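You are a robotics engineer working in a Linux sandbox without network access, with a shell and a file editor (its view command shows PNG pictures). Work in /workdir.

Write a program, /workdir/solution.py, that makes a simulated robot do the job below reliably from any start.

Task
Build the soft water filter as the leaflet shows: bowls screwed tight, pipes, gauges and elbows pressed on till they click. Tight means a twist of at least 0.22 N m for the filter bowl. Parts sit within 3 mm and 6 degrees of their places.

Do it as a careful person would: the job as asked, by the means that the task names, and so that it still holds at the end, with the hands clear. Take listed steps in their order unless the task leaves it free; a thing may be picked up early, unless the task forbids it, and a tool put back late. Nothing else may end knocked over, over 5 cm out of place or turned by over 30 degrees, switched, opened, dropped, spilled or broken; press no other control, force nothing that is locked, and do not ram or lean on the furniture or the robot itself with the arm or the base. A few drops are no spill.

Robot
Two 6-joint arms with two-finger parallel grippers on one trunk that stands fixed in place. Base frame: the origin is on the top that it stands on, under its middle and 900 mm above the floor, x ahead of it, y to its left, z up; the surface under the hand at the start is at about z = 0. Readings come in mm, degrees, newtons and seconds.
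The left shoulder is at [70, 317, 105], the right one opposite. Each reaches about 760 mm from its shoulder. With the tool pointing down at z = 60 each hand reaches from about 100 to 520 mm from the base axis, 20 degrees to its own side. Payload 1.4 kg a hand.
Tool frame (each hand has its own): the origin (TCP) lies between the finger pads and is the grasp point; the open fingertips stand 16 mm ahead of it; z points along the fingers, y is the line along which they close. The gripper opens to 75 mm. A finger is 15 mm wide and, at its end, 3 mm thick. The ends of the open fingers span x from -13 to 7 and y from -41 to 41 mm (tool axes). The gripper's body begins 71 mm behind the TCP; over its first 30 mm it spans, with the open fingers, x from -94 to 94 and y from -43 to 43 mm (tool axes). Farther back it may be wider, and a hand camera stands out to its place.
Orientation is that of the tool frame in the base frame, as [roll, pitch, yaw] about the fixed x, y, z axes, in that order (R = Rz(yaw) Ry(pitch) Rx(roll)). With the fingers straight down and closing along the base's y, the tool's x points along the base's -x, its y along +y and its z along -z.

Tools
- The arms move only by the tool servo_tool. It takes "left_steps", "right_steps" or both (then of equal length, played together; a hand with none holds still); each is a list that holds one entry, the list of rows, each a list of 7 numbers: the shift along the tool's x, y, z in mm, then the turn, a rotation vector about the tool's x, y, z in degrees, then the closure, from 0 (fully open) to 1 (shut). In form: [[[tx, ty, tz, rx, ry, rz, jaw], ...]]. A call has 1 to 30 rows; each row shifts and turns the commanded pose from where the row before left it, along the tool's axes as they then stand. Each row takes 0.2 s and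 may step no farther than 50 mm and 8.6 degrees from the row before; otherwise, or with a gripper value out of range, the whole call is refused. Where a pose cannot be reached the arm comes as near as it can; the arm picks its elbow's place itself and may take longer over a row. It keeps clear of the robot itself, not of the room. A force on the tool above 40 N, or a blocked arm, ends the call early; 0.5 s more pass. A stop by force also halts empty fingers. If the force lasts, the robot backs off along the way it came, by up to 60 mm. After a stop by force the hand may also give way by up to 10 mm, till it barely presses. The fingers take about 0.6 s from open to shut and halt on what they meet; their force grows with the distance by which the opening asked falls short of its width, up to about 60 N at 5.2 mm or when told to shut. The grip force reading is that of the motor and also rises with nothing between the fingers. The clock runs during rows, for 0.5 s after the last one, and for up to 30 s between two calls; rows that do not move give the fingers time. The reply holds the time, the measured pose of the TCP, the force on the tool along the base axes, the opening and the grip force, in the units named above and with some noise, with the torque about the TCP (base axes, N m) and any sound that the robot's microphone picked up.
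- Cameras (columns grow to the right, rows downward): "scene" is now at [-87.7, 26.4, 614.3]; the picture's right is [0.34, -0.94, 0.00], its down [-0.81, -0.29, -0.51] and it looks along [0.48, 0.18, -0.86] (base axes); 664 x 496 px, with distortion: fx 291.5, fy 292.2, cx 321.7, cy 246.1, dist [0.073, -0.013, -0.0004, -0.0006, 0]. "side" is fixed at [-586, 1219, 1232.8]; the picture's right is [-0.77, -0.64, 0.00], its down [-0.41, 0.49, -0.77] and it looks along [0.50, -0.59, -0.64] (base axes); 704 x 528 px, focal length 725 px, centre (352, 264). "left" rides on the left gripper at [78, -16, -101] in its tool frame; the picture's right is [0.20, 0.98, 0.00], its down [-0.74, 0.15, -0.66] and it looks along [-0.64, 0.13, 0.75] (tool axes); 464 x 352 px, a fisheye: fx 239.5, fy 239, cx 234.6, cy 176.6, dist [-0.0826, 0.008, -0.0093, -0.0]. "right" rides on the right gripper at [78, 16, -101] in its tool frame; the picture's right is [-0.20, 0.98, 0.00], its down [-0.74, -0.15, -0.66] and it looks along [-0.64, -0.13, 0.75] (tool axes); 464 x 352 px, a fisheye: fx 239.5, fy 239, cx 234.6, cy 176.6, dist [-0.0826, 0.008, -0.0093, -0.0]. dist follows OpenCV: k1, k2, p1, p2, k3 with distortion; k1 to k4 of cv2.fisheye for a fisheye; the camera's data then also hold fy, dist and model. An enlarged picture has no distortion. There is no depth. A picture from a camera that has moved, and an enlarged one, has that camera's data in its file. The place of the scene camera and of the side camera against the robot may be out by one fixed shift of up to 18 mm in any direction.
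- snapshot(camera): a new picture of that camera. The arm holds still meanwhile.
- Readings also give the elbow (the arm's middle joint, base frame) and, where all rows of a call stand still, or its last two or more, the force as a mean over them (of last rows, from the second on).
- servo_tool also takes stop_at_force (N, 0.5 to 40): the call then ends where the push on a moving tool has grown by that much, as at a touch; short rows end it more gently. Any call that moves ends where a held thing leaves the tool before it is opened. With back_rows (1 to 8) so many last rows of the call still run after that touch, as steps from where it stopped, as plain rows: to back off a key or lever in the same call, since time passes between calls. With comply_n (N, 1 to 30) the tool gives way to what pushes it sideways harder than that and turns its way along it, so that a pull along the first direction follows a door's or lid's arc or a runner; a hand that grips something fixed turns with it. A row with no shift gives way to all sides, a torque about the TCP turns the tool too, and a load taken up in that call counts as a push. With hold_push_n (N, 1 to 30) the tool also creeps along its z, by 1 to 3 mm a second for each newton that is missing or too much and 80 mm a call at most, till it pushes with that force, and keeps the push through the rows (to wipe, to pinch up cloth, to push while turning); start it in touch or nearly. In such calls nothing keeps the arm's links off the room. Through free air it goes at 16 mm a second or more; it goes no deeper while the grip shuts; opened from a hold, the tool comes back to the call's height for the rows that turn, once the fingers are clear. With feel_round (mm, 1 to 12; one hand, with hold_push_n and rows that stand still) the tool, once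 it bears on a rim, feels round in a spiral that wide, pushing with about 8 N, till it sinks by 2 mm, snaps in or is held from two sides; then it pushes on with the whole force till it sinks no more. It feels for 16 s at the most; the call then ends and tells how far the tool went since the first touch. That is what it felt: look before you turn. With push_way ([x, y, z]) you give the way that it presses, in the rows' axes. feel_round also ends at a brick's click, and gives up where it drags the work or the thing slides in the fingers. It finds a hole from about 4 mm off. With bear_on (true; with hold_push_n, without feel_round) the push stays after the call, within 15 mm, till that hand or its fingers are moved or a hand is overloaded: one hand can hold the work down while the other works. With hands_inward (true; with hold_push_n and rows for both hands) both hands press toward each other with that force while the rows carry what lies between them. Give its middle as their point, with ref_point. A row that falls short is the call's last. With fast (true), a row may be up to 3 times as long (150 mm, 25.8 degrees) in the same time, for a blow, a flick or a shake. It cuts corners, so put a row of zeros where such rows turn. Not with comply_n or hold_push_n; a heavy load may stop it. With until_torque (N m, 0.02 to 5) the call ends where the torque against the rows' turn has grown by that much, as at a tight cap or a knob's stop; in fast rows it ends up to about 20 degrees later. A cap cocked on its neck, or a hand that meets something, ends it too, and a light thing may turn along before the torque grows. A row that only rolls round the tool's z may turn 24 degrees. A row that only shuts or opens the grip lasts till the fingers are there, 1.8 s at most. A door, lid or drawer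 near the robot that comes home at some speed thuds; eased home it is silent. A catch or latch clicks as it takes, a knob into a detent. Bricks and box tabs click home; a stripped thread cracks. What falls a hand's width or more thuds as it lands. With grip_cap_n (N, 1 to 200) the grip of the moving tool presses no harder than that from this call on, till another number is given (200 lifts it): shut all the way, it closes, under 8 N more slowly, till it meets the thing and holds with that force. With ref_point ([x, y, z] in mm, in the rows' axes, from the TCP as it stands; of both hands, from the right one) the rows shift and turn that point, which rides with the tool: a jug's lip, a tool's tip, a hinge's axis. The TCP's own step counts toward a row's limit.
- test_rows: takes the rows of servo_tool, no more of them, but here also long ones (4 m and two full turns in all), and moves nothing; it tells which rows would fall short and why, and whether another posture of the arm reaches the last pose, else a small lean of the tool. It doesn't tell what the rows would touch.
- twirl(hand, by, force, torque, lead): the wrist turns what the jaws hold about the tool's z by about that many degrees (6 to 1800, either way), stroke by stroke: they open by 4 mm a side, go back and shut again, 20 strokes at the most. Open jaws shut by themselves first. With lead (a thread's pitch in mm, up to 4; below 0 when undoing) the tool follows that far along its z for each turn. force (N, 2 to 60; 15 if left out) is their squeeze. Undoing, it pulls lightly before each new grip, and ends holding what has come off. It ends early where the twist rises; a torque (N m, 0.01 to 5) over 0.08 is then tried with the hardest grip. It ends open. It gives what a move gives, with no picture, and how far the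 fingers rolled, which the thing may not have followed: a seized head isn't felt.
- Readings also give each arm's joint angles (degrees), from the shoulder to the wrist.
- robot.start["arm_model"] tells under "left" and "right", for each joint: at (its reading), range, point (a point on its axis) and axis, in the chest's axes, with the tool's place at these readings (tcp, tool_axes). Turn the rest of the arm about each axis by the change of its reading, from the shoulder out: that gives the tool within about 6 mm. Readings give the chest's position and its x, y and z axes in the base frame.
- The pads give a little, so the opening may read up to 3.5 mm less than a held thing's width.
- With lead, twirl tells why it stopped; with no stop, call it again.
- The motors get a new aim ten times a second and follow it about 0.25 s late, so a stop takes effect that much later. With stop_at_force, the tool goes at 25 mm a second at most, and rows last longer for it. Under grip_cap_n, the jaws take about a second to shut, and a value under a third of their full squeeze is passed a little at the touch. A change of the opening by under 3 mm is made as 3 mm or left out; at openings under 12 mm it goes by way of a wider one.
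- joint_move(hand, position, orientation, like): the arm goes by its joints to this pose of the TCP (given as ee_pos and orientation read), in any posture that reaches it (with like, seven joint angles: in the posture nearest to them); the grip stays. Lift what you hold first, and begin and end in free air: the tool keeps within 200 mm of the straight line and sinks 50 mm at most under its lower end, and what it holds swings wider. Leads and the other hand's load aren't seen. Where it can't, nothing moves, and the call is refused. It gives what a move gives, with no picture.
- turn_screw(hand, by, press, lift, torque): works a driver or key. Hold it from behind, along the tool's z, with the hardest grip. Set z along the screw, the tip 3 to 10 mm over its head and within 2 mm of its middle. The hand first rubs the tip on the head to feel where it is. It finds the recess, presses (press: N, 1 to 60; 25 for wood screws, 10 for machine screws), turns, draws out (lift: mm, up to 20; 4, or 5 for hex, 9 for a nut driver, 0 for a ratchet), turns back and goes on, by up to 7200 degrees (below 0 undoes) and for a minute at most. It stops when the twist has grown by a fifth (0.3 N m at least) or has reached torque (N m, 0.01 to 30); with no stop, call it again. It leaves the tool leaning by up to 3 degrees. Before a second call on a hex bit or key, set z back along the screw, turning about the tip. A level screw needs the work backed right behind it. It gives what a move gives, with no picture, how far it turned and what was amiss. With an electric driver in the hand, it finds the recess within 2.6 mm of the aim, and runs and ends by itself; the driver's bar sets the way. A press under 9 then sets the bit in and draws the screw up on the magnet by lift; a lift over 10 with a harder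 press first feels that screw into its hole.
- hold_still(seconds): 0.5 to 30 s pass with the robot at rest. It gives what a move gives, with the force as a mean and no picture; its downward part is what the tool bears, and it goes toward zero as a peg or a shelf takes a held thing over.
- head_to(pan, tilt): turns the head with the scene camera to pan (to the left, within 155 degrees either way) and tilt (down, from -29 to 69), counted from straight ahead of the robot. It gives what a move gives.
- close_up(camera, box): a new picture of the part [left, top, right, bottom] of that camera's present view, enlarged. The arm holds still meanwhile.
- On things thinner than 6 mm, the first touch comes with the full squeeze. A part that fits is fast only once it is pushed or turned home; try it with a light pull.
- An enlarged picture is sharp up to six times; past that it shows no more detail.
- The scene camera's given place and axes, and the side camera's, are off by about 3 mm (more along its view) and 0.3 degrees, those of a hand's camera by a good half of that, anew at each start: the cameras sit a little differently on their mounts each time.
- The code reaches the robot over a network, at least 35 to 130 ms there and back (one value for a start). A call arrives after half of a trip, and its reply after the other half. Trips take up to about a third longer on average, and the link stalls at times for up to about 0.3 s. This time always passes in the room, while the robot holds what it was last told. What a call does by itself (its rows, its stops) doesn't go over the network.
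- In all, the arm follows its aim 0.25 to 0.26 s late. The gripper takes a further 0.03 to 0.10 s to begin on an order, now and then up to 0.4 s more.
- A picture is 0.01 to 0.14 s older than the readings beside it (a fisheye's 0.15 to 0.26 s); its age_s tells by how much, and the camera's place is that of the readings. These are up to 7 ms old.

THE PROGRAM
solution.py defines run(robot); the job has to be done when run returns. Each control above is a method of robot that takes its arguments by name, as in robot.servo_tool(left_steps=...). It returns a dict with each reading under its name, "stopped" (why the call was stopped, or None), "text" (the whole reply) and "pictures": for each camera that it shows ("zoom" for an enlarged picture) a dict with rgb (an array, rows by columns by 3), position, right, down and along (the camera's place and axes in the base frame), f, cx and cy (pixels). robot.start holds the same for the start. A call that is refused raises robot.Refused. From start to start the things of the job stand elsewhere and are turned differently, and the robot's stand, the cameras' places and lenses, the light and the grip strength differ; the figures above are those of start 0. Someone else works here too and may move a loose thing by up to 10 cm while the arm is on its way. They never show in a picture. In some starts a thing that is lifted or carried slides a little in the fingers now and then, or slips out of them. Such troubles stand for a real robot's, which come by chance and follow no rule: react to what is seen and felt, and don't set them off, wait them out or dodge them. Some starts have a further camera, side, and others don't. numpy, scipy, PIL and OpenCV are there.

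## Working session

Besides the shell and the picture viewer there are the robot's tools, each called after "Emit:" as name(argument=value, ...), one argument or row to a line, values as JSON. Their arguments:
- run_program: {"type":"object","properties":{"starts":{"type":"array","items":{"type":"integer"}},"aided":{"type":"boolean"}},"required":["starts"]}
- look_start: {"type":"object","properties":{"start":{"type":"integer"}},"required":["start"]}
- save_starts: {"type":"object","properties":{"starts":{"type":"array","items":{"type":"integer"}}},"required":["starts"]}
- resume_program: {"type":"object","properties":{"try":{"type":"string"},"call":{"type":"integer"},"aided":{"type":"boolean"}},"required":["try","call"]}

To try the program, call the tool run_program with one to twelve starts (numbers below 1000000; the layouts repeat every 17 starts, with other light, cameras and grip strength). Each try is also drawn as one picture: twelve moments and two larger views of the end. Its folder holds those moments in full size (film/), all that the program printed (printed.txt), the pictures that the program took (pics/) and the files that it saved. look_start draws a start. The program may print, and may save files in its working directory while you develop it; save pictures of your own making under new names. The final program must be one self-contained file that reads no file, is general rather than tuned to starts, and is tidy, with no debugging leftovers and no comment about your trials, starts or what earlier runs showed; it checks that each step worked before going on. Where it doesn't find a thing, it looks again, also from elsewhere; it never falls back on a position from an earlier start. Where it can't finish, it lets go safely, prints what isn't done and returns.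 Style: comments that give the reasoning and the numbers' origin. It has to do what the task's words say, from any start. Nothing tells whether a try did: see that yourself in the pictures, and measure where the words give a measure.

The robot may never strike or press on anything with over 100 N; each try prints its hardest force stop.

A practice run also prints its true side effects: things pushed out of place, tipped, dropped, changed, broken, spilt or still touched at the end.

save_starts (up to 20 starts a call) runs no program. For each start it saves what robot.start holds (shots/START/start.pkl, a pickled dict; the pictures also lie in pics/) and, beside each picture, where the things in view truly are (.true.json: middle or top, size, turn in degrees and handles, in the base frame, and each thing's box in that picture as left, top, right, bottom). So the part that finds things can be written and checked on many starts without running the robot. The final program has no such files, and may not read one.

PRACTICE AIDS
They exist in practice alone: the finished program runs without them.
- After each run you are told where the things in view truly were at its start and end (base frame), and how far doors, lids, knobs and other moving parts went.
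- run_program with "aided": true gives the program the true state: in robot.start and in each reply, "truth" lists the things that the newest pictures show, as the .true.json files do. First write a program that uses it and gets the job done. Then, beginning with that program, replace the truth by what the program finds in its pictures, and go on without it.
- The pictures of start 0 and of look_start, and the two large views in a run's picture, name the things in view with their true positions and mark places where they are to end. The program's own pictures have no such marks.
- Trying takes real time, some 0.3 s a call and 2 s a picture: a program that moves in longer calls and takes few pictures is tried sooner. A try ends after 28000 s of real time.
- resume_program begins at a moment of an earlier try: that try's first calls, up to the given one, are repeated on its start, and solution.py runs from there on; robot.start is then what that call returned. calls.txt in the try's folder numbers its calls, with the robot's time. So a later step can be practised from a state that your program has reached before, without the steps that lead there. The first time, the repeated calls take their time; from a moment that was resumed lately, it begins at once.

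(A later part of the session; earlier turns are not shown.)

```bash
cd /workdir/dev; cat src/c_vision.py
```

```text
# ---------------------------------------------------------------------------
# Vision: fitting a shape's outline to pictures
# ---------------------------------------------------------------------------

# Colours once the block is balanced to grey: the middle and half the range of log(R/G),
# the same of log(B/G), and the least and the most brightness (0 to 255).
COLOURS = {
    "red": (1.0, 0.3, -0.3, 0.2, 25, 255),
    "orange": (0.53, 0.15, -0.76, 0.28, 45, 255),
    "brass": (0.38, 0.2, -0.6, 0.35, 20, 255),
    "green": (-0.7, 0.35, -0.64, 0.25, 25, 255),
    "blue": (-0.52, 0.35, 0.57, 0.2, 35, 255),
    "navy": (-0.33, 0.22, 0.33, 0.15, 12, 110),
    "glass": (0, 0.2, 0, 0.25, 30, 190),
    "white": (0.02, 0.07, -0.03, 0.09, 110, 255),
    "grey": (0, 0.05, 0.02, 0.07, 40, 160),
    "black": (0.02, 0.12, -0.01, 0.12, 0, 45),
    "board": (0.2, 0.13, -0.22, 0.17, 15, 170),
    "steel": (0.12, 0.2, -0.15, 0.25, 35, 255),
}


def likeness(rgb, colour):
    """How well pixels match a colour, from 0 to 1."""
    red, red_range, blue, blue_range, least, most = COLOURS[colour]
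    logs = np.log(np.maximum(rgb, 0) + 8)  # the 8 calms the noise of dark pixels
    level = np.log(np.maximum(rgb, 0).mean(-1) + 8)
    dim = np.maximum(np.log(least + 8) - level, level - np.log(most + 8)).clip(min=0)
    off = (((logs[..., 0] - logs[..., 1] - red) / red_range) ** 2
           + ((logs[..., 2] - logs[..., 1] - blue) / blue_range) ** 2 + (dim / 0.15) ** 2)
    return 1 / (1 + (off / 2) ** 2)


def sample(image, pixels):
    """Reads an image at a two-dimensional array of pixel positions."""
    pixels = pixels.astype(np.float32)
    return cv2.remap(image, pixels[..., 0], pixels[..., 1], cv2.INTER_LINEAR,
                     borderMode=cv2.BORDER_REPLICATE)


def camera_pose(picture):
    """The camera's pose as the robot reports it (its axes come rounded)."""
    left, _, right = np.linalg.svd(np.array([picture[k] for k in ("right", "down", "along")]).T)
    return pose(picture["position"], left @ right)


class View:
    """A picture together with the best estimate of its camera's pose."""

    def __init__(self, picture, frame, balance=1.0):
        self.picture, self.frame, self.balance = picture, frame, balance
        self.image = cv2.GaussianBlur((picture["rgb"] * balance).astype(np.float32), (0, 0), 0.8)
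        self.size = np.array(self.image.shape[1::-1])

    def project(self, points):
        data = self.picture
        x, y, z = np.moveaxis(apply(inverse(self.frame), points), -1, 0)
        if data.get("model") == "fisheye":
            radius = np.hypot(x, y) + 1e-9
            angle = np.arctan2(radius, z).clip(max=1.35)  # the polynomial folds back further out
            scale = angle * np.polyval([*data["dist"][::-1], 1], angle ** 2) / radius
            x, y = x * scale, y * scale
        else:
            x, y = x / np.maximum(z, 1), y / np.maximum(z, 1)
            if "dist" in data:
                k1, k2, p1, p2, k3 = data["dist"]
                square = np.minimum(x * x + y * y, 3)
                scale = 1 + square * (k1 + square * (k2 + square * k3))
                x, y = (x * scale + 2 * p1 * x * y + p2 * (square + 2 * x * x),
                        y * scale + 2 * p2 * x * y + p1 * (square + 2 * y * y))
        pixels = np.stack([data["f"] * x + data["cx"], data.get("fy", data["f"]) * y + data["cy"]], -1)
        return pixels - 0.5  # the camera's data count from the first pixel's corner

    def shows(self, points, border=4):
        pixels = self.project(points)
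        ahead = unit(points - self.frame[:3, 3]) @ self.frame[:3, 2]
        # The fisheye's image circle ends 60 degrees off its axis.
        return ((pixels > border) & (pixels < self.size - border)).all(-1) & (ahead > 0.52)


def hidden(eye, points, bodies, margin=1.5):
    """Which points lie behind any of the (pose, solids) pairs."""
    result = np.zeros(len(points), bool)
    for frame, solids in bodies:
        back = np.linalg.inv(frame)
        local_eye, local = apply(back, eye), apply(back, points)
        for solid in solids:
            result |= solid.hides(local_eye, local, margin)
    return result


class Outline:
    """A shape's visible edge samples in one view, and how they move with its pose."""

    def __init__(self, view, frame, rows):
        rows = rows[view.shows(apply(frame, rows[:, :3]))]
        self.view, self.rows, self.colours = view, rows, rows[:, 9].astype(int)
        points = apply(frame, rows[:, :3])
        self.pixels = view.project(points)
        slope = np.stack([view.project(points + 0.1 * axis) - self.pixels for axis in np.eye(3)], -1) * 10
        along = np.einsum("nij,nj->ni", slope, rows[:, 3:6] @ frame[:3, :3].T)
        outward = np.einsum("nij,nj->ni", slope, rows[:, 6:9] @ frame[:3, :3].T)
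        normals = unit(along[:, ::-1] * (-1, 1))
        self.normals = normals * np.sign((normals * outward).sum(1, keepdims=True))
        self.scale = np.linalg.norm(slope, axis=(1, 2)) / np.sqrt(2)  # pixels per mm
        self.motion = np.concatenate([slope, np.cross((points - frame[:3, 3])[:, None], slope) * RAD], -1)

    def match(self, rgb):
        """The likeness of readings (one row a sample) to each sample's own colour."""
        result = np.zeros(rgb.shape[:-1])
        for number in np.unique(self.colours):
            chosen = self.colours == number
            result[chosen] = likeness(rgb[chosen], list(COLOURS)[number])
        return result

    def rough_step(self, covariance):
        """The step within the covariance that best lays the outline over edges of its colours.

        Each sample scores a grid of shifts once; thousands of poses then cost one look-up each.
        """
        view, half = self.view, 16
        drift = np.sqrt(np.einsum("nij,jk,nik->n", self.motion, covariance, self.motion) / 2)
        cell = max(1.0, 3 * np.median(drift) / half)
        image = cv2.GaussianBlur(view.image, (0, 0), 0.6 * cell)
        grid = np.stack(np.meshgrid(*[np.arange(-half, half + 1)] * 2, indexing="ij"), -1).reshape(-1, 2)
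        keep = slice(None, None, len(self.pixels) // 250 + 1)
        part = self.subset(keep)
        places = part.pixels[:, None] + cell * grid
        across = max(2, 1.5 * cell) * part.normals[:, None]
        inner, outer = sample(image, places - across), sample(image, places + across)
        contrast = np.linalg.norm(inner - outer, axis=-1)
        inside, outside = part.match(inner), part.match(outer)
        scores = contrast / (contrast + 25) * (0.3 + 0.7 * inside) + 0.5 * (inside - outside)
        root, random = np.linalg.cholesky(covariance), np.random.default_rng(0)
        motion = part.motion @ root / cell
        tries, rows = random.normal(0, 1.3, (3000, 6)), np.arange(len(scores))
        for width in (0.5, 0.3, 0.2, 0.1, 0.05):
            cells = np.rint(np.tensordot(tries, motion, (1, 2))).astype(int).clip(-half, half) + half
            merit = scores[rows, cells[..., 0] * (2 * half + 1) + cells[..., 1]].mean(1)
            best = tries[np.argsort(0.004 * (tries ** 2).sum(1) - merit)[:15]]
            tries = np.vstack([best, np.repeat(best, 60, 0) + random.normal(0, width, (900, 6))])
        return root @ best[0]

    def subset(self, chosen):
        part = object.__new__(Outline)
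        part.__dict__ = {name: value if name == "view" else value[chosen]
                         for name, value in self.__dict__.items()}
        return part

    def nearest_edges(self, reach):
        """For each sample the best edge within reach (mm): offset (pixels), weight, colour match."""
        reach = np.maximum(reach * self.scale, 1.6)[:, None]
        half = 2 * int(reach.max() + 4)
        offsets = np.arange(-half, half + 1) / 2
        rgb = sample(self.view.image, self.pixels[:, None] + offsets[:, None] * self.normals[:, None])
        contrast = np.linalg.norm(np.roll(rgb, 2, 1) - np.roll(rgb, -2, 1), axis=-1)
        inside = np.roll(self.match(rgb), 5, 1)
        before, after = np.roll(contrast, 1, 1), np.roll(contrast, -1, 1)
        peak = (contrast >= before) & (contrast > after) & (np.abs(offsets) <= reach)
        # A contrast of 6 levels over two pixels is the least that stands out from the grain.
        merit = peak * (contrast > 6) * contrast / (contrast + 20) * (0.3 + 0.7 * inside)
        best = (np.arange(len(rgb)), (merit * np.exp(-(offsets / reach) ** 2)).argmax(1))
        bend = np.minimum(before - 2 * contrast + after, -1e-6)[best]
        offset = offsets[best[1]] + 0.5 * np.clip((before - after)[best] / (2 * bend), -0.5, 0.5)
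        return offset, np.minimum(1, 2 * merit[best]), inside[:, half]


class Fit:
    """A shape's pose in a view, given a guess and its covariance, and the bodies that may hide it.

    frame, covariance: the result. information: what the picture alone tells.
    support: the share of the visible outline that lies on edges; colour: that has its colour;
    seen: the share of the outline that is visible at all.
    """

    def __init__(self, view, shape, guess, covariance, bodies=(), rough=True):
        self.view, self.shape, self.guess, self.bodies = view, shape, guess, bodies
        self.frame, self.covariance, self.information = guess, covariance, np.zeros((6, 6))
        self.support = self.colour = self.seen = self.quality = self.count = 0
        line = self.outline()
        if not line:
            return
        if rough:
            self.frame = nudged(guess, line.rough_step(covariance))
        for reach in (3, 2, 1.2, 0.8, 0.6):
            line = self.outline()
            if not line:
                return
            offset, weight, colour = line.nearest_edges(reach)
            motion, scale = np.einsum("ni,nij->nj", line.normals, line.motion), line.scale
            # An edge is placed to 0.3 pixels, the model to 0.1 mm. Neighbours err alike, so all
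            # the samples together count as no more than 40. Blur can also swell the whole outline,
            # which would pass for nearness: that swelling is a seventh unknown.
            noise = np.hypot(0.3, 0.1 * scale)
            motion = np.c_[motion, 0.5 * noise]
            prior = np.eye(7)
            prior[:6, :6] = np.linalg.inv(covariance)
            trust = weight * min(1, 40 / len(weight)) / noise ** 2
            strayed, step = np.r_[difference(self.frame, guess), 0], np.zeros(7)
            for width in np.array([0.6, 0.4, 0.25, 0.25]) * reach:
                share = trust / (1 + ((offset - motion @ step) / np.maximum(width * scale, noise)) ** 2) ** 2
                normal = motion.T * share @ motion + prior
                step = np.linalg.solve(normal, motion.T * share @ offset - prior @ strayed)
            self.frame = nudged(self.frame, step[:6])
        self.covariance = np.linalg.inv(normal)[:6, :6]
        self.information = np.linalg.inv(self.covariance) - prior[:6, :6]
        on_edge = (weight > 0.15) & (np.abs(offset - motion @ step) < np.maximum(0.9, 0.35 * scale))
        self.support, self.colour, self.count = on_edge.mean(), colour.mean(), on_edge.sum()
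        self.quality = self.support * (0.3 + 0.7 * self.colour) * min(1, self.seen / 0.5)

    @property
    def convincing(self):
        """Whether the thing is there. In its empty place the quality stays under 0.15."""
        return self.quality > 0.4 or self.support > 0.85 and self.seen > 0.5

    def outline(self):
        """The visible outline at the present pose, or None if it is too short to go by."""
        eye = self.view.frame[:3, 3]
        rows = self.shape.outline(apply(inverse(self.frame), eye))
        visible = rows[~hidden(eye, apply(self.frame, rows[:, :3]), self.bodies)]
        line = Outline(self.view, self.frame, visible)
        self.seen = len(line.rows) / len(rows)
        return line if len(line.rows) >= 12 else None


def best_fit(view, shape, guesses, covariance, bodies):
    """The best supported of the fits from several guesses; one that shows little counts less."""
    return max((Fit(view, shape, guess, covariance, bodies) for guess in guesses),
               key=lambda fit: fit.support * min(1, fit.count / 30))


def dial_turn(view, frame):
    """How far an upright gauge is turned from the frame. Its needle rests 129 degrees from x."""
    spokes = np.einsum("r,aj->arj", np.arange(3, 10), circle(180)) + SHAPES["gauge"].height * UP
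    logs = np.log(sample(view.image, view.project(apply(frame, spokes))) + 8)
    redness = (logs[..., 0] - logs[..., 1]).mean(1)
    # The needle stands out by some 0.3, the grain by 0.02. If it is hidden, the frame is taken to be right.
    return 2 * redness.argmax() - 129 if redness.max() > np.median(redness) + 0.08 else 0


class Ground:
    """A view laid onto level planes, so that a shape's colour can be sought everywhere at once."""

    def __init__(self, view, low, high, cell=2.0):
        self.view, self.cell, self.pixels, self.layers = view, cell, {}, {}
        self.grid = np.stack(np.meshgrid(np.arange(low[0], high[0], cell), np.arange(low[1], high[1], cell),
                                         [0], indexing="ij"), -1)[:, :, 0]
        self.image = cv2.GaussianBlur(view.image, (0, 0), 0.8)
        self.matches = {}

    def layer(self, height, colour):
        """The likeness to a colour of what is seen in line with each cell."""
        height = 3 * round(height / 3)
        if height not in self.pixels:
            points = self.grid + height * UP
            self.pixels[height] = self.view.project(points).astype(np.float32), self.view.shows(points, 1)
        if colour not in self.matches:
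            self.matches[colour] = likeness(self.image, colour).astype(np.float32)
        if (height, colour) not in self.layers:
            pixels, shown = self.pixels[height]
            self.layers[height, colour] = sample(self.matches[colour], pixels) * shown
        return self.layers[height, colour]

    def spots(self, colour, core, rests, size):
        """Poses at which a shape's core has its colour and the surroundings don't, best first.

        rests: its possible poses at x = y = 0. size: the width of the surroundings.
        """
        best, which = np.zeros(self.grid.shape[:2], np.float32), np.zeros(self.grid.shape[:2], int)
        for number, rest in enumerate(rests):
            score = sum(np.roll(self.layer(z, colour), (-round(x / self.cell), -round(y / self.cell)), (0, 1))
                        for x, y, z in apply(rest, core)) / len(core)
            score = cv2.blur(score, (3, 3)) - 0.8 * cv2.blur(score, (int(size / self.cell),) * 2)
            which[score > best] = number
            best = np.maximum(best, score)
        apart = np.ones((int(size / self.cell / 4) * 2 + 1,) * 2)
        cells = np.argwhere((best == cv2.dilate(best, apart)) & (best > 0.22))
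        cells = sorted(map(tuple, cells), key=lambda cell: -best[cell])
        return [pose(self.grid[cell]) @ rests[which[cell]] for cell in cells]


SHAPES = {
    "ring": make_ring(),
    "sediment cartridge": make_cartridge("white"),
    "carbon cartridge": make_cartridge("black"),
    "resin cartridge": make_cartridge("orange"),
    "bowl": make_bowl(),
    "link pipe": make_link(),
    "gauge": make_gauge(),
    "inlet elbow": make_elbow("blue"),
    "outlet elbow": make_elbow("green"),
}
BLOCK, FINGERTIPS = BlockShape(), Fingertips()
```

```bash
cd /workdir/dev; cat t32.py; cat tr.sh; cat wrap.py; ls /workdir/runs 2>/dev/null | tail -3; ls /workdir | head -30
```

```text
from lib import *
class Rb: pass
def ck(run,st,tag):
    R=Rb(); R.start=load(run,st)[0][2]; return restore(R,'%03d_start%d'%(run,st),tag)
def why(S,tool,g,lift=12):
    arm=S.arm; gap=S.gap(hand_solids(tool,g.width+14)); j=arm.solve(tool)
    if j is None: return 'gap%.0f noik'%gap
    a=arm.solve(raised(tool,lift),j)
    return 'gap%.0f room%.0f foot%.1f/%s oh%.0f'%(gap,arm.room(j),arm.foot_gap(j),'%.1f'%arm.foot_gap(a) if a is not None else None,S.overhang(hand_solids(tool,g.width+14)))
if __name__=='__main__':
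  for st in (34,47):
    B=ck(26,st,'first link pipe'); b=B.bench; arm=b.arms[0]; seat=b.seats[9]
    part=max(b.loose('link pipe'),key=lambda p:p.frame[1,3]); S=Space(b,arm,part); print(st,part.frame[:3,3],arm.errors[:15])
    for g in [Grip(11,8,0,p,50) for p in (-22,-15,-8,0,8,15,22,30,38)]:
        print(g.pitch,[why(S,spun(part.frame,s)@g.frame,g) for s in (0,180)],'|',[why(S,spun(b.place_of(seat),s)@g.frame,g) for s in (0,180)])
    for g in [Grip(11,8,90,p,18) for p in (-15,0,15,30)]:
        print('across',g.pitch,[why(S,spun(part.frame,s)@g.frame,g) for s in (0,180)],'|',[why(S,spun(b.place_of(seat),s)@g.frame,g) for s in (0,180)])
#!/bin/bash
# tr.sh RUN START [from] [to]
f=$(ls -d /workdir/runs/$(printf %03d $1)_start$2)/trace.txt
grep -v '^ *[0-9]* ~' $f | awk -v a=${3:-0} -v b=${4:-99999} '($1+0>=a && $1+0<=b) || $1+0==0' | grep -v "None \[.stops so far" | cut -c1-200

# ---- dev wrapper
import pickle, time, traceback
np.set_printoptions(precision=1,suppress=True,linewidth=220)
Fit.__str__=lambda f:'s%.2f c%.2f v%.2f q%.2f n%d'%(f.support,f.colour,f.seen,f.quality,f.count)
TR=[]; CUR=[None]; LEVEL=[1]
def trace(*a,level=1):
    R=CUR[0]; s=' '.join('%.1f'%x if isinstance(x,(float,np.floating)) and abs(x)>=1 else '%.2f'%x if isinstance(x,(float,np.floating)) else str(x) for x in a)
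    if R is None:
        if level<=LEVEL[0]: print(s)
        return
    TR.append(('%4d '%(len(R.log)-1))+('~' if level>1 else ' ')+s)
    for x in a:
        if isinstance(x,Fit): R.fits.append((len(R.log)-1,s,[(R.index.get(id(v.picture)),v.frame) for v in [x.view]],next((k for k,v in SHAPES.items() if v is x.shape),'block' if x.shape is BLOCK else 'tips'),x.frame,x.guess,x.prior,[(fr,next((k for k,v in ALLSOL().items() if v is so),'palm')) for fr,so in x.bodies]))
def ALLSOL(): return {**{k:v.solids for k,v in SHAPES.items()},'block':BLOCK.solids,'finger':FINGER_SOLIDS}
_init=Fit.__init__
def _finit(s,views,shape,guess,covariance,*a,**k): s.prior=covariance; _init(s,views,shape,guess,covariance,*a,**k)
Fit.__init__=_finit
class Logger:
    def __init__(s,robot): s._r=robot; s.start=robot.start; s.Refused=robot.Refused; s.log=[('start',{},robot.start,{})]; s.fits=[]; s.index={}; CUR[0]=s
    def __getattr__(s,name):
        def f(**k):
            r=getattr(s._r,name)(**k); s.log.append((name,k,r,{}))
            for c,p in r.get('pictures',{}).items(): s.index[id(p)]=(len(s.log)-1,c)
            extra=[l for l in r['text'].split('\n') if not l.startswith(('left_','right_','chest','head pan','clock','left joints','right joints')) and 'times; it has' not in l and l!='taken']
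            if extra or r.get('stopped'): trace('   !',name,r.get('stopped'),extra)
            return r
        return f
    def note(s,**k): s.log[-1][3].update(k)
    def save(s):
        for e in s.log:
            for p in e[2].get('pictures',{}).values():
                if 'rgb' in p: p['png']=cv2.imencode('.jpg',p.pop('rgb'),[cv2.IMWRITE_JPEG_QUALITY,97,cv2.IMWRITE_JPEG_SAMPLING_FACTOR,cv2.IMWRITE_JPEG_SAMPLING_FACTOR_444])[1]
        pickle.dump(s.log,open('log.pkl','wb')); pickle.dump(s.fits,open('fits.pkl','wb')); open('trace.txt','w').write('\n'.join(TR)+'\n')
_print=print
def print(*a):
    _print(*a)
    if CUR[0]: trace('#',*a)
_run=globals().get('run')
def run(robot):
    R=Logger(robot); t=time.process_time()
    try: (globals().get('main') or _run)(R)
    except Exception: traceback.print_exc(); trace(traceback.format_exc())
    _print('cpu %.0f'%(time.process_time()-t)); R.save()
import io
def _named(): return {**{'s_'+k:v for k,v in SHAPES.items()},'BLOCK':BLOCK}
def checkpoint(B,tag,*extra):
    R=CUR[0]; ids={id(v):k for k,v in _named().items()}; ids[id(R)]='robot'; ids[id(R.start)]='start'
    ids.update({id(v):'c_'+k for k,v in globals().items() if isinstance(v,type) and v.__module__==__name__})
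    class P(pickle.Pickler):
        def persistent_id(s,o): return ids.get(id(o)) or ('img' if isinstance(o,np.ndarray) and o.size>100000 and o.ndim==3 else None)
    n=len(R.log)-1+getattr(R,'_first',0) if '_first' in R.__dict__ else len(R.log)-1
    P(open('ck_%s.pkl'%tag.replace(' ','_'),'wb')).dump((n,B,*extra)); trace('  checkpoint',tag,n)
def restore(R,run,tag):
    import glob
    class U(pickle.Unpickler):
        def persistent_load(s,k): return R if k=='robot' else R.start if k=='start' else np.zeros((352,464,3),np.uint8) if k=='img' else globals()[k[2:]] if k[:2]=='c_' else _named()[k]
    o=U(open(glob.glob('/workdir/runs/%s/ck_%s.pkl'%(run,tag.replace(' ','_')))[0],'rb')).load(); R._first=o[0]; return o[1] if len(o)==2 else o[1:]
042_start27
042_start29
042_start32
__pycache__
dev
m.png
m1.png
m2.png
pics
runs
shots
solution.py
start0
```

```bash
cd /workdir/dev; cat src/d_arm.py
```

```text
# ---------------------------------------------------------------------------
# The arms
# ---------------------------------------------------------------------------

class Trouble(Exception):
    """A step did not go as meant; the caller may look again and repeat it."""


def hand_pose(place, yaw, pitch):
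    """Fingers down, leaning by pitch toward the heading yaw; the camera is on the near side."""
    return pose(place, turn(yaw * UP) @ turn(-pitch * Y_AXIS) @ np.diag([-1., 1, -1]))


class Arm:
    """One arm: its kinematics, how its readings err, and its motion.

    The readings are up to 6 degrees off, so a Kalman filter learns from the hand camera's views
    of the block: six joint offsets, the sag of three joints, the place of the base, and a rest
    that only holds near the posture in which it was seen.
    """

    JOINTS = [0, 1, 3, 4, 5, 6]  # the third of the seven readings is a placeholder
    OFFSETS, SAG, BASE, REST = slice(0, 6), slice(6, 9), slice(9, 15), slice(15, 24)
    PRIOR = np.array([1.5, 1.5, 1.5, 2.5, 2.5, 2.5, 0.15, 0.2, 1, 12, 12, 12, 0.4, 0.4, 0.1,
                      0.1, 0.1, 0.1, 0.15, 0.15, 0.15, 0.4, 0.4, 0.4])
    # N m per degree (the torque reading over the lag), and the degrees that friction holds a joint back.
    STIFFNESS = np.array([1.4, 1.4, 1.4, 0.175, 0.175, 0.175])
    FRICTION = np.array([0.18, 0.46, 0.5, 0.33, 0.3, 0.27])
    FULL_OPENING = 75.0

    def __init__(self, robot, side):
        self.robot, self.side = robot, side
        model, chest = robot.start["arm_model"][side], np.array(robot.start["chest position"])
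        self.rest_joints = np.array(model["at"])[self.JOINTS]
        # The robot keeps each joint 1.5 degrees inside its range.
        self.limits = np.array(model["range"])[self.JOINTS] + (1.7, -1.7)
        self.limits[2, 0] = max(self.limits[2, 0], 20)  # a straighter elbow is hard to steer
        self.pivots = np.array(model["point"])[self.JOINTS] + chest
        self.axes = unit(np.array(model["axis"])[self.JOINTS])
        left, _, right = np.linalg.svd(np.array(model["tool_axes"]).T)
        self.rest_tool = pose(model["tcp"] + chest, left @ right)
        self.base = self.pivots[0] * (1, 1, 0)
        self.lens = robot.start["pictures"][side]
        self.read_mount = self.mount = inverse(self.rest_tool) @ camera_pose(self.lens)
        self.errors, self.covariance = np.zeros(len(self.PRIOR)), np.diag(self.PRIOR ** 2)
        self.joints, self.lag = self.rest_joints, np.zeros(6)  # lag: commanded less read angles
        self.opening, self.balance, self.clicks = self.FULL_OPENING, np.ones(3), 0
        self.reading, self.parked = robot.start, False
        self.part = self.grip = self.held = None  # what the fingers hold, how, and its pose in the tool
        self.source = None  # its pose when they took it

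    # ----- kinematics

    def chain(self, joints):
        """The tool's pose, and the joints' pivots and axes."""
        frame, pivots, axes = np.eye(4), [], []
        for pivot, axis, angle in zip(self.pivots, self.axes, joints - self.rest_joints):
            pivots.append(apply(frame, pivot))
            axes.append(frame[:3, :3] @ axis)
            rotation = turn(axis * angle)
            frame = frame @ pose(pivot - rotation @ pivot, rotation)
        return frame @ self.rest_tool, np.array(pivots), np.array(axes)

    @staticmethod
    def jacobian(point, pivots, axes):
        return np.vstack([np.cross(axes, point - pivots).T * RAD, axes.T])

    def loads(self, joints):
        """Rough gravity torques; the filter learns their scale."""
        tool, pivots, axes = self.chain(joints)
        centres = np.array([pivots[1:3].mean(0), pivots[2:4].mean(0), pivots[3], pivots[4],
                            apply(tool, (-40, 0, -110))])
        weights = np.outer([0.009, 0.009, 0.004, 0.004, 0.007], -UP)  # N, scaled from mm to m
        return np.array([np.cross(centres[j - 1:] - pivots[j], weights[j - 1:]).sum(0) @ axes[j]
                         for j in (1, 2, 3)])

    def corrections(self, joints):
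        """What to add to the read angles, and the frame in which the arm then stands."""
        rest, base = self.errors[self.REST], self.errors[self.BASE]
        angles = self.errors[self.OFFSETS] + rest[:6]
        angles[1:4] += self.errors[self.SAG] * self.loads(joints)
        return angles, nudged(pose(self.base), base + np.r_[rest[6:], 0, 0, 0]) @ pose(-self.base)

    def tool_at(self, joints):
        angles, stand = self.corrections(joints)
        return stand @ self.chain(joints + angles)[0]

    @property
    def tool(self):
        """Where the tool truly is, as far as is known."""
        return self.tool_at(self.joints)

    def nearest(self, goal, seed=None, firmness=4.0, margin=0.0):
        """The readings within the joints' limits that bring the tool nearest to the goal.

        A degree of its turn counts as `firmness` mm.
        """
        if seed is None:  # a bent arm that faces the goal
            seed = np.array([0, 15, 90, 60, 90, 0.])
            ahead = heading(self.chain(seed)[0][:3, 3] - self.base)
            seed[0] = (heading(goal[:3, 3] - self.base) - ahead) * self.axes[0, 2]
        low, high = self.limits[:, 0] + margin, self.limits[:, 1] - margin
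        joints, weights = seed.clip(low, high), np.repeat([1, firmness], 3)
        for _ in range(2):
            angles, stand = self.corrections(joints)
            aim = inverse(stand) @ goal
            for _ in range(15):
                tool, pivots, axes = self.chain(joints + angles)
                miss = difference(aim, tool) * weights
                slope = self.jacobian(tool[:3, 3], pivots, axes) * weights[:, None]
                for _ in range(3):
                    step = np.linalg.solve(slope.T @ slope + 0.002 * np.eye(6), slope.T @ miss)
                    stuck = ((joints <= low) & (step < 0)) | ((joints >= high) & (step > 0))
                    if not stuck.any():
                        break
                    slope[:, stuck] = 0
                joints = (joints + step * 30 / max(30, np.abs(step).max())).clip(low, high)
                if np.abs(step).max() < 0.05:
                    break
        return joints

    def room(self, joints):
        """Degrees to the nearest joint limit."""
        return np.minimum(joints - self.limits[:, 0], self.limits[:, 1] - joints).min()

    def foot_gap(self, joints):
        """How far the hand is from where the robot stops it, lest it meet its own arm.

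        The limits are those of test_rows: the camera's body keeps 64 mm from the upper arm and stays
        over or beside the foot's plate, and the fingers keep 140 mm from the foot's axis.
        """
        tool, (_, shoulder, elbow, *_), _ = self.chain(joints)
        camera = apply(tool, self.read_mount[:3, 3] + (3, 0, -11))
        upward = unit(elbow - shoulder)
        beside = camera - shoulder - max(0, (camera - shoulder) @ upward) * upward
        return min(np.linalg.norm(beside) - 64, max(np.linalg.norm((camera - self.base)[:2]) - 130, camera[2] - 70),
                   np.linalg.norm((tool[:3, 3] - self.base)[:2]) - 140)

    def solve(self, goal, seed=None):
        """The readings at which the tool is truly at the goal, or None."""
        joints = self.nearest(goal, seed)
        return joints if np.abs(difference(goal, self.tool_at(joints))).max() < 0.5 else None

    def stretch(self, joints, force, point):
        """How far to aim past the joints' angles to push down with a force at a point of the tool.

        Where the robot would refuse that aim, the push leans outward, by up to 12 degrees.
        """
        tool, pivots, axes = self.chain(joints)
        slope = self.jacobian(apply(tool, point), pivots, axes)[:3] * 1e-3 / RAD / self.STIFFNESS
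        for lean in np.linspace(0, 0.21, 8):
            stretch = force * (lean * unit((tool[:3, 3] - self.base) * (1, 1, 0)) - UP) @ slope
            if not force or self.foot_gap(joints + stretch) > 10:
                break
        return stretch

    # ----- what the camera teaches

    def sensitivity(self, point):
        """How the hand's pose about a point depends on each error."""
        angles, stand = self.corrections(self.joints)
        _, pivots, axes = self.chain(self.joints + angles)
        slope = self.jacobian(point, apply(stand, pivots), axes @ stand[:3, :3].T)
        return np.hstack([slope, slope[:, 1:4] * self.loads(self.joints), lever(point - self.base),
                          slope, np.eye(6)[:, :3]])

    def doubt(self, point):
        """The covariance of the hand's pose about a point."""
        slope = self.sensitivity(point)
        return slope @ self.covariance @ slope.T

    def slack(self, slide, swivel):
        """The covariance of what is held, which may slide and swivel between the pads."""
        tool = self.tool
        axes = lever((tool @ self.held)[:3, 3] - apply(tool, (0, 0, 10))) @ np.kron(np.eye(2), tool[:3, :3])
        return axes @ np.diag(np.square([slide, 0.6, slide, 1, swivel, 1 + swivel / 5])) @ axes.T

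    def learn(self, fit, true_frame, leeway=0.0):
        """Corrects the errors by a fit of something whose pose is known to within a covariance."""
        slope = self.sensitivity(true_frame[:3, 3])
        doubt = slope @ self.covariance @ slope.T + leeway
        gain = self.covariance @ slope.T @ np.linalg.inv(doubt)
        self.errors = self.errors + gain @ difference(true_frame, fit.frame)
        left = np.linalg.inv(np.linalg.inv(doubt) + fit.information)
        self.covariance = self.covariance - gain @ (doubt - left) @ gain.T

    def take_reading(self, tool, joints):
        """Sharpens joint readings (to 0.1 degree) by the tool's pose (to 0.1 mm)."""
        guess, pivots, axes = self.chain(joints)
        weights = np.array([0.5, 0.5, 0.5, 1, 1, 1])
        slope = self.jacobian(guess[:3, 3], pivots, axes) * weights[:, None]
        joints = joints + np.linalg.solve(slope.T @ slope + 0.3 * np.eye(6),
                                          slope.T @ (difference(tool, guess) * weights))
        moved = joints - self.joints
        keep = np.ones(len(self.errors))
        keep[self.REST] = np.exp(-np.abs(moved).max() / 15 - 0.02)
        self.errors = self.errors * keep
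        self.covariance = self.covariance * np.outer(keep, keep) + np.diag((1 - keep ** 2) * self.PRIOR ** 2)
        self.joints, self.lag = joints, self.lag - moved

    def view(self, points=None, border=0.0):
        """A view from the hand: the whole picture, or one enlarged to just hold the points."""
        for _ in range(3):
            before = self.tool
            picture = take_picture(self.robot, self.side, View(self.lens, before @ self.mount), points, border)
            self.take_reading(camera_pose(picture) @ inverse(self.read_mount), self.joints)
            # A picture is older than its reading, so it only counts once the arm has stopped creeping.
            if np.linalg.norm((self.tool - before)[:3, 3]) < 1.2:
                break
        return View(picture, self.tool @ self.mount, self.balance)

    def find_mount(self):
        """Corrects the camera's given place, some 2 mm off, by the open fingers."""
        view = View(self.view(apply(self.tool, FINGERTIPS.rows[:, :3]), 10).picture, self.read_mount)
        fit = Fit(view, FINGERTIPS, np.eye(4), spread(2, 2.5, 0.05, 0.05))
        trace("  mount", fit.frame[:3, 3], fit)
        if fit.support > 0.6:
            self.mount = inverse(fit.frame) @ self.read_mount

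    # ----- motion

    @property
    def width(self):
        return self.reading[self.side + "_width"]

    @property
    def touching(self):
        """Whether the hand bears on something; friction alone reads less than 6 N."""
        return np.linalg.norm(self.reading[self.side + "_force"]) > 6

    @property
    def twist(self):
        """The torque on the tool about the vertical."""
        return self.reading[self.side + "_wrist_torque"][2]

    def send(self, rows, aims, **options):
        """Plays rows. aims: the commanded joint angles before the first of them and after each."""
        try:
            reply = self.robot.servo_tool(**{self.side + "_steps": [rows]}, **options)
        except self.robot.Refused as refusal:
            raise Trouble(f"the {self.side} arm refused a move: {refusal}")
        roll, pitch, yaw = reply[self.side + "_orientation"]
        rotation = turn(yaw * UP) @ turn(pitch * Y_AXIS) @ turn(roll * X_AXIS)
        # A row that falls short is the call's last, and the command stays near the row before it.
        short = re.search(r"row (\d+): .*short by ([\d.]+) mm", reply["text"])
        played, shortfall = (int(short[1]) - 1, float(short[2])) if short else (len(rows), 0)
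        self.reading, self.lag = reply, aims[played] - self.joints
        self.clicks += "snap" in reply["text"] or "click" in reply["text"]
        self.take_reading(pose(reply[self.side + "_ee_pos"], rotation),
                          np.array(reply[self.side + "_joint angles"])[self.JOINTS])
        if "commanded pose is now the measured one" in reply["text"] or short and not self.touching:
            self.lag = np.zeros(6)
        if reply["stopped"] or shortfall + np.abs(rows)[played + 1:, :3].sum() > 6:
            raise Trouble(f"the {self.side} arm was stopped: {reply['stopped'] or 'out of reach'}")

    def command(self, aims, pause=0):
        """Plays commanded joint angles, one set a row, and then rests for some rows."""
        closure = 1 - self.opening / self.FULL_OPENING
        rows = [self.joints + self.lag]
        for aim in [*aims, *[aims[-1]] * pause]:
            # A row may be 50 mm and 8.6 degrees long.
            step = difference(self.chain(aim)[0], self.chain(rows[-1])[0])
            count = int(max(np.linalg.norm(step[:3]) / 45, np.linalg.norm(step[3:]) / 8)) + 1
            rows += list(np.linspace(rows[-1], aim, count + 1)[1:])
        for first in range(0, len(rows) - 1, 30):
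            batch = rows[first:first + 31]
            frames = [self.chain(aim)[0] for aim in batch]
            steps = [inverse(before) @ after for before, after in zip(frames, frames[1:])]
            self.send([np.r_[step[:3, 3], angle_vector(step[:3, :3]), closure].tolist() for step in steps], batch)

    def follow(self, path, speed=25.0, stretch=0.0, pause=2, free=False):
        """Moves along a list of joint readings, at most `speed` mm a row, easing in and out.

        Each joint is aimed past its goal by its friction, and by the stretch of a push.
        The pause lets the arm settle, since a picture is up to 0.26 s old.
        free: nothing is meant to be touched on the way.
        """
        path = np.array([self.joints, *path])
        frames = [self.chain(joints)[0] for joints in path]
        steps = np.array([difference(after, before) for before, after in zip(frames, frames[1:])])
        sizes = np.maximum(np.linalg.norm(steps[:, :3], axis=1), 5 * np.linalg.norm(steps[:, 3:], axis=1))
        marks = np.r_[0, np.cumsum(sizes + 1e-6)]
        strain = self.lag - self.lag.clip(-self.FRICTION, self.FRICTION)
        count = int(np.ceil(1.5 * marks[-1] / speed + np.abs(stretch - strain).max() / 2))
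        shares = np.linspace(0, 1, count + 1)
        shares = shares ** 2 * (3 - 2 * shares)
        goals = np.array([np.interp(shares * marks[-1], marks, column) for column in path.T]).T
        drag, aims = np.zeros(6), []
        for share, before, goal in zip(shares[1:], goals, goals[1:]):
            # A joint stops within 0.15 degrees of its goal, so one that is within 0.1 is left at rest.
            drag = (drag + (goal - before) / 0.1).clip(-1, 1)
            aims.append(goal + drag * self.FRICTION + (1 - share) * strain + share * stretch)
        self.command(np.clip(aims, self.limits[:, 0], self.limits[:, 1]), pause)
        if free and not self.touching:
            # The lag is a sum over all rows so far, and drifts. In free air it is known: a joint
            # that has just slid lags by its friction, and one that sticks by no more.
            slid = (self.joints - path[0]) * drag > 0.1
            known = np.where(slid, np.sign(drag) * self.FRICTION, self.lag.clip(-self.FRICTION, self.FRICTION))
            self.lag = self.lag + np.where(slid, 0.2, 0.5) * (known - self.lag).clip(-1, 1)

    def line(self, goal):
        """Joint readings along the straight way to a pose, as far as the limits let the arm follow."""
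        step = difference(goal, self.tool)
        count = int(max(np.linalg.norm(step[:3]) / 12, np.linalg.norm(step[3:]) / 5)) + 1
        path = [self.joints]
        for number in range(1, count + 1):
            path.append(self.nearest(nudged(self.tool, step * number / count), path[-1], 1, 0.7))
        return path[1:]

    def move(self, goal, speed=20.0, force=0.0, free=False):
        """One straight move, ending in a downward push along the axis of what is held."""
        path = self.line(goal)
        point = np.zeros(3) if self.held is None else self.held[:3, 3]
        self.follow(path, speed, self.stretch(path[-1], force, point), free=free)

    def settle(self, goal, tolerance=0.7, tries=5):
        """Moves to a pose, and corrects till the mouth of what is held is over its place."""
        point = np.eye(4) if self.held is None else self.held
        for number in range(1, tries + 4):
            self.move(goal, 12, free=True)
            miss = difference(goal @ point, self.tool @ point)
            if np.linalg.norm(miss * (1, 1, 0.5, 0.4, 0.4, 0.4)) < tolerance:
                return
            if number >= tries and np.linalg.norm(miss[:3]) < 4:
                return
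        raise Trouble(f"the {self.side} hand does not get to its place")

    def descend(self, goal, tolerance):
        """Settles lower down, 10 mm at a time, so that anything unforeseen is met with under 14 N."""
        for height in np.arange(0, (self.tool - goal)[2, 3] - 3, 10)[::-1]:
            self.move(raised(goal, height), 12, free=True)
            trace("  descend", height, (self.tool - raised(goal, height))[:3, 3], self.reading[self.side + "_force"], level=2)
            if self.touching and (self.tool - goal)[2, 3] > height + 4:
                raise Trouble(f"something is in the {self.side} hand's way")
        self.settle(goal, tolerance)

    def set_fingers(self, opening, force=200):
        self.opening = float(np.clip(opening, 0, self.FULL_OPENING))
        row = [0.] * 6 + [1 - self.opening / self.FULL_OPENING]
        self.send([row] * 4, [self.joints + self.lag] * 5, grip_cap_n=force)


def take_picture(robot, camera, whole, points=None, border=0.0):
    """A snapshot, or a close-up of the points and a border (mm); `whole` is the camera's view."""
    if points is None:
        return robot.snapshot(camera=camera)["pictures"][camera]
    pixels = whole.project(points)
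    scale = whole.picture["f"] / np.linalg.norm(points - whole.frame[:3, 3], axis=1).min()
    low, high = pixels.min(0) - border * scale, pixels.max(0) + border * scale
    half = np.maximum(high - low, whole.size.max() / 6) / 2  # no sharper beyond six times
    middle = ((low + high) / 2).clip(20, whole.size - 20)
    corners = np.r_[(middle - half).clip(min=0), (middle + half).clip(max=whole.size)]
    return robot.close_up(camera=camera, box=corners.round().astype(int).tolist())["pictures"]["zoom"]
```

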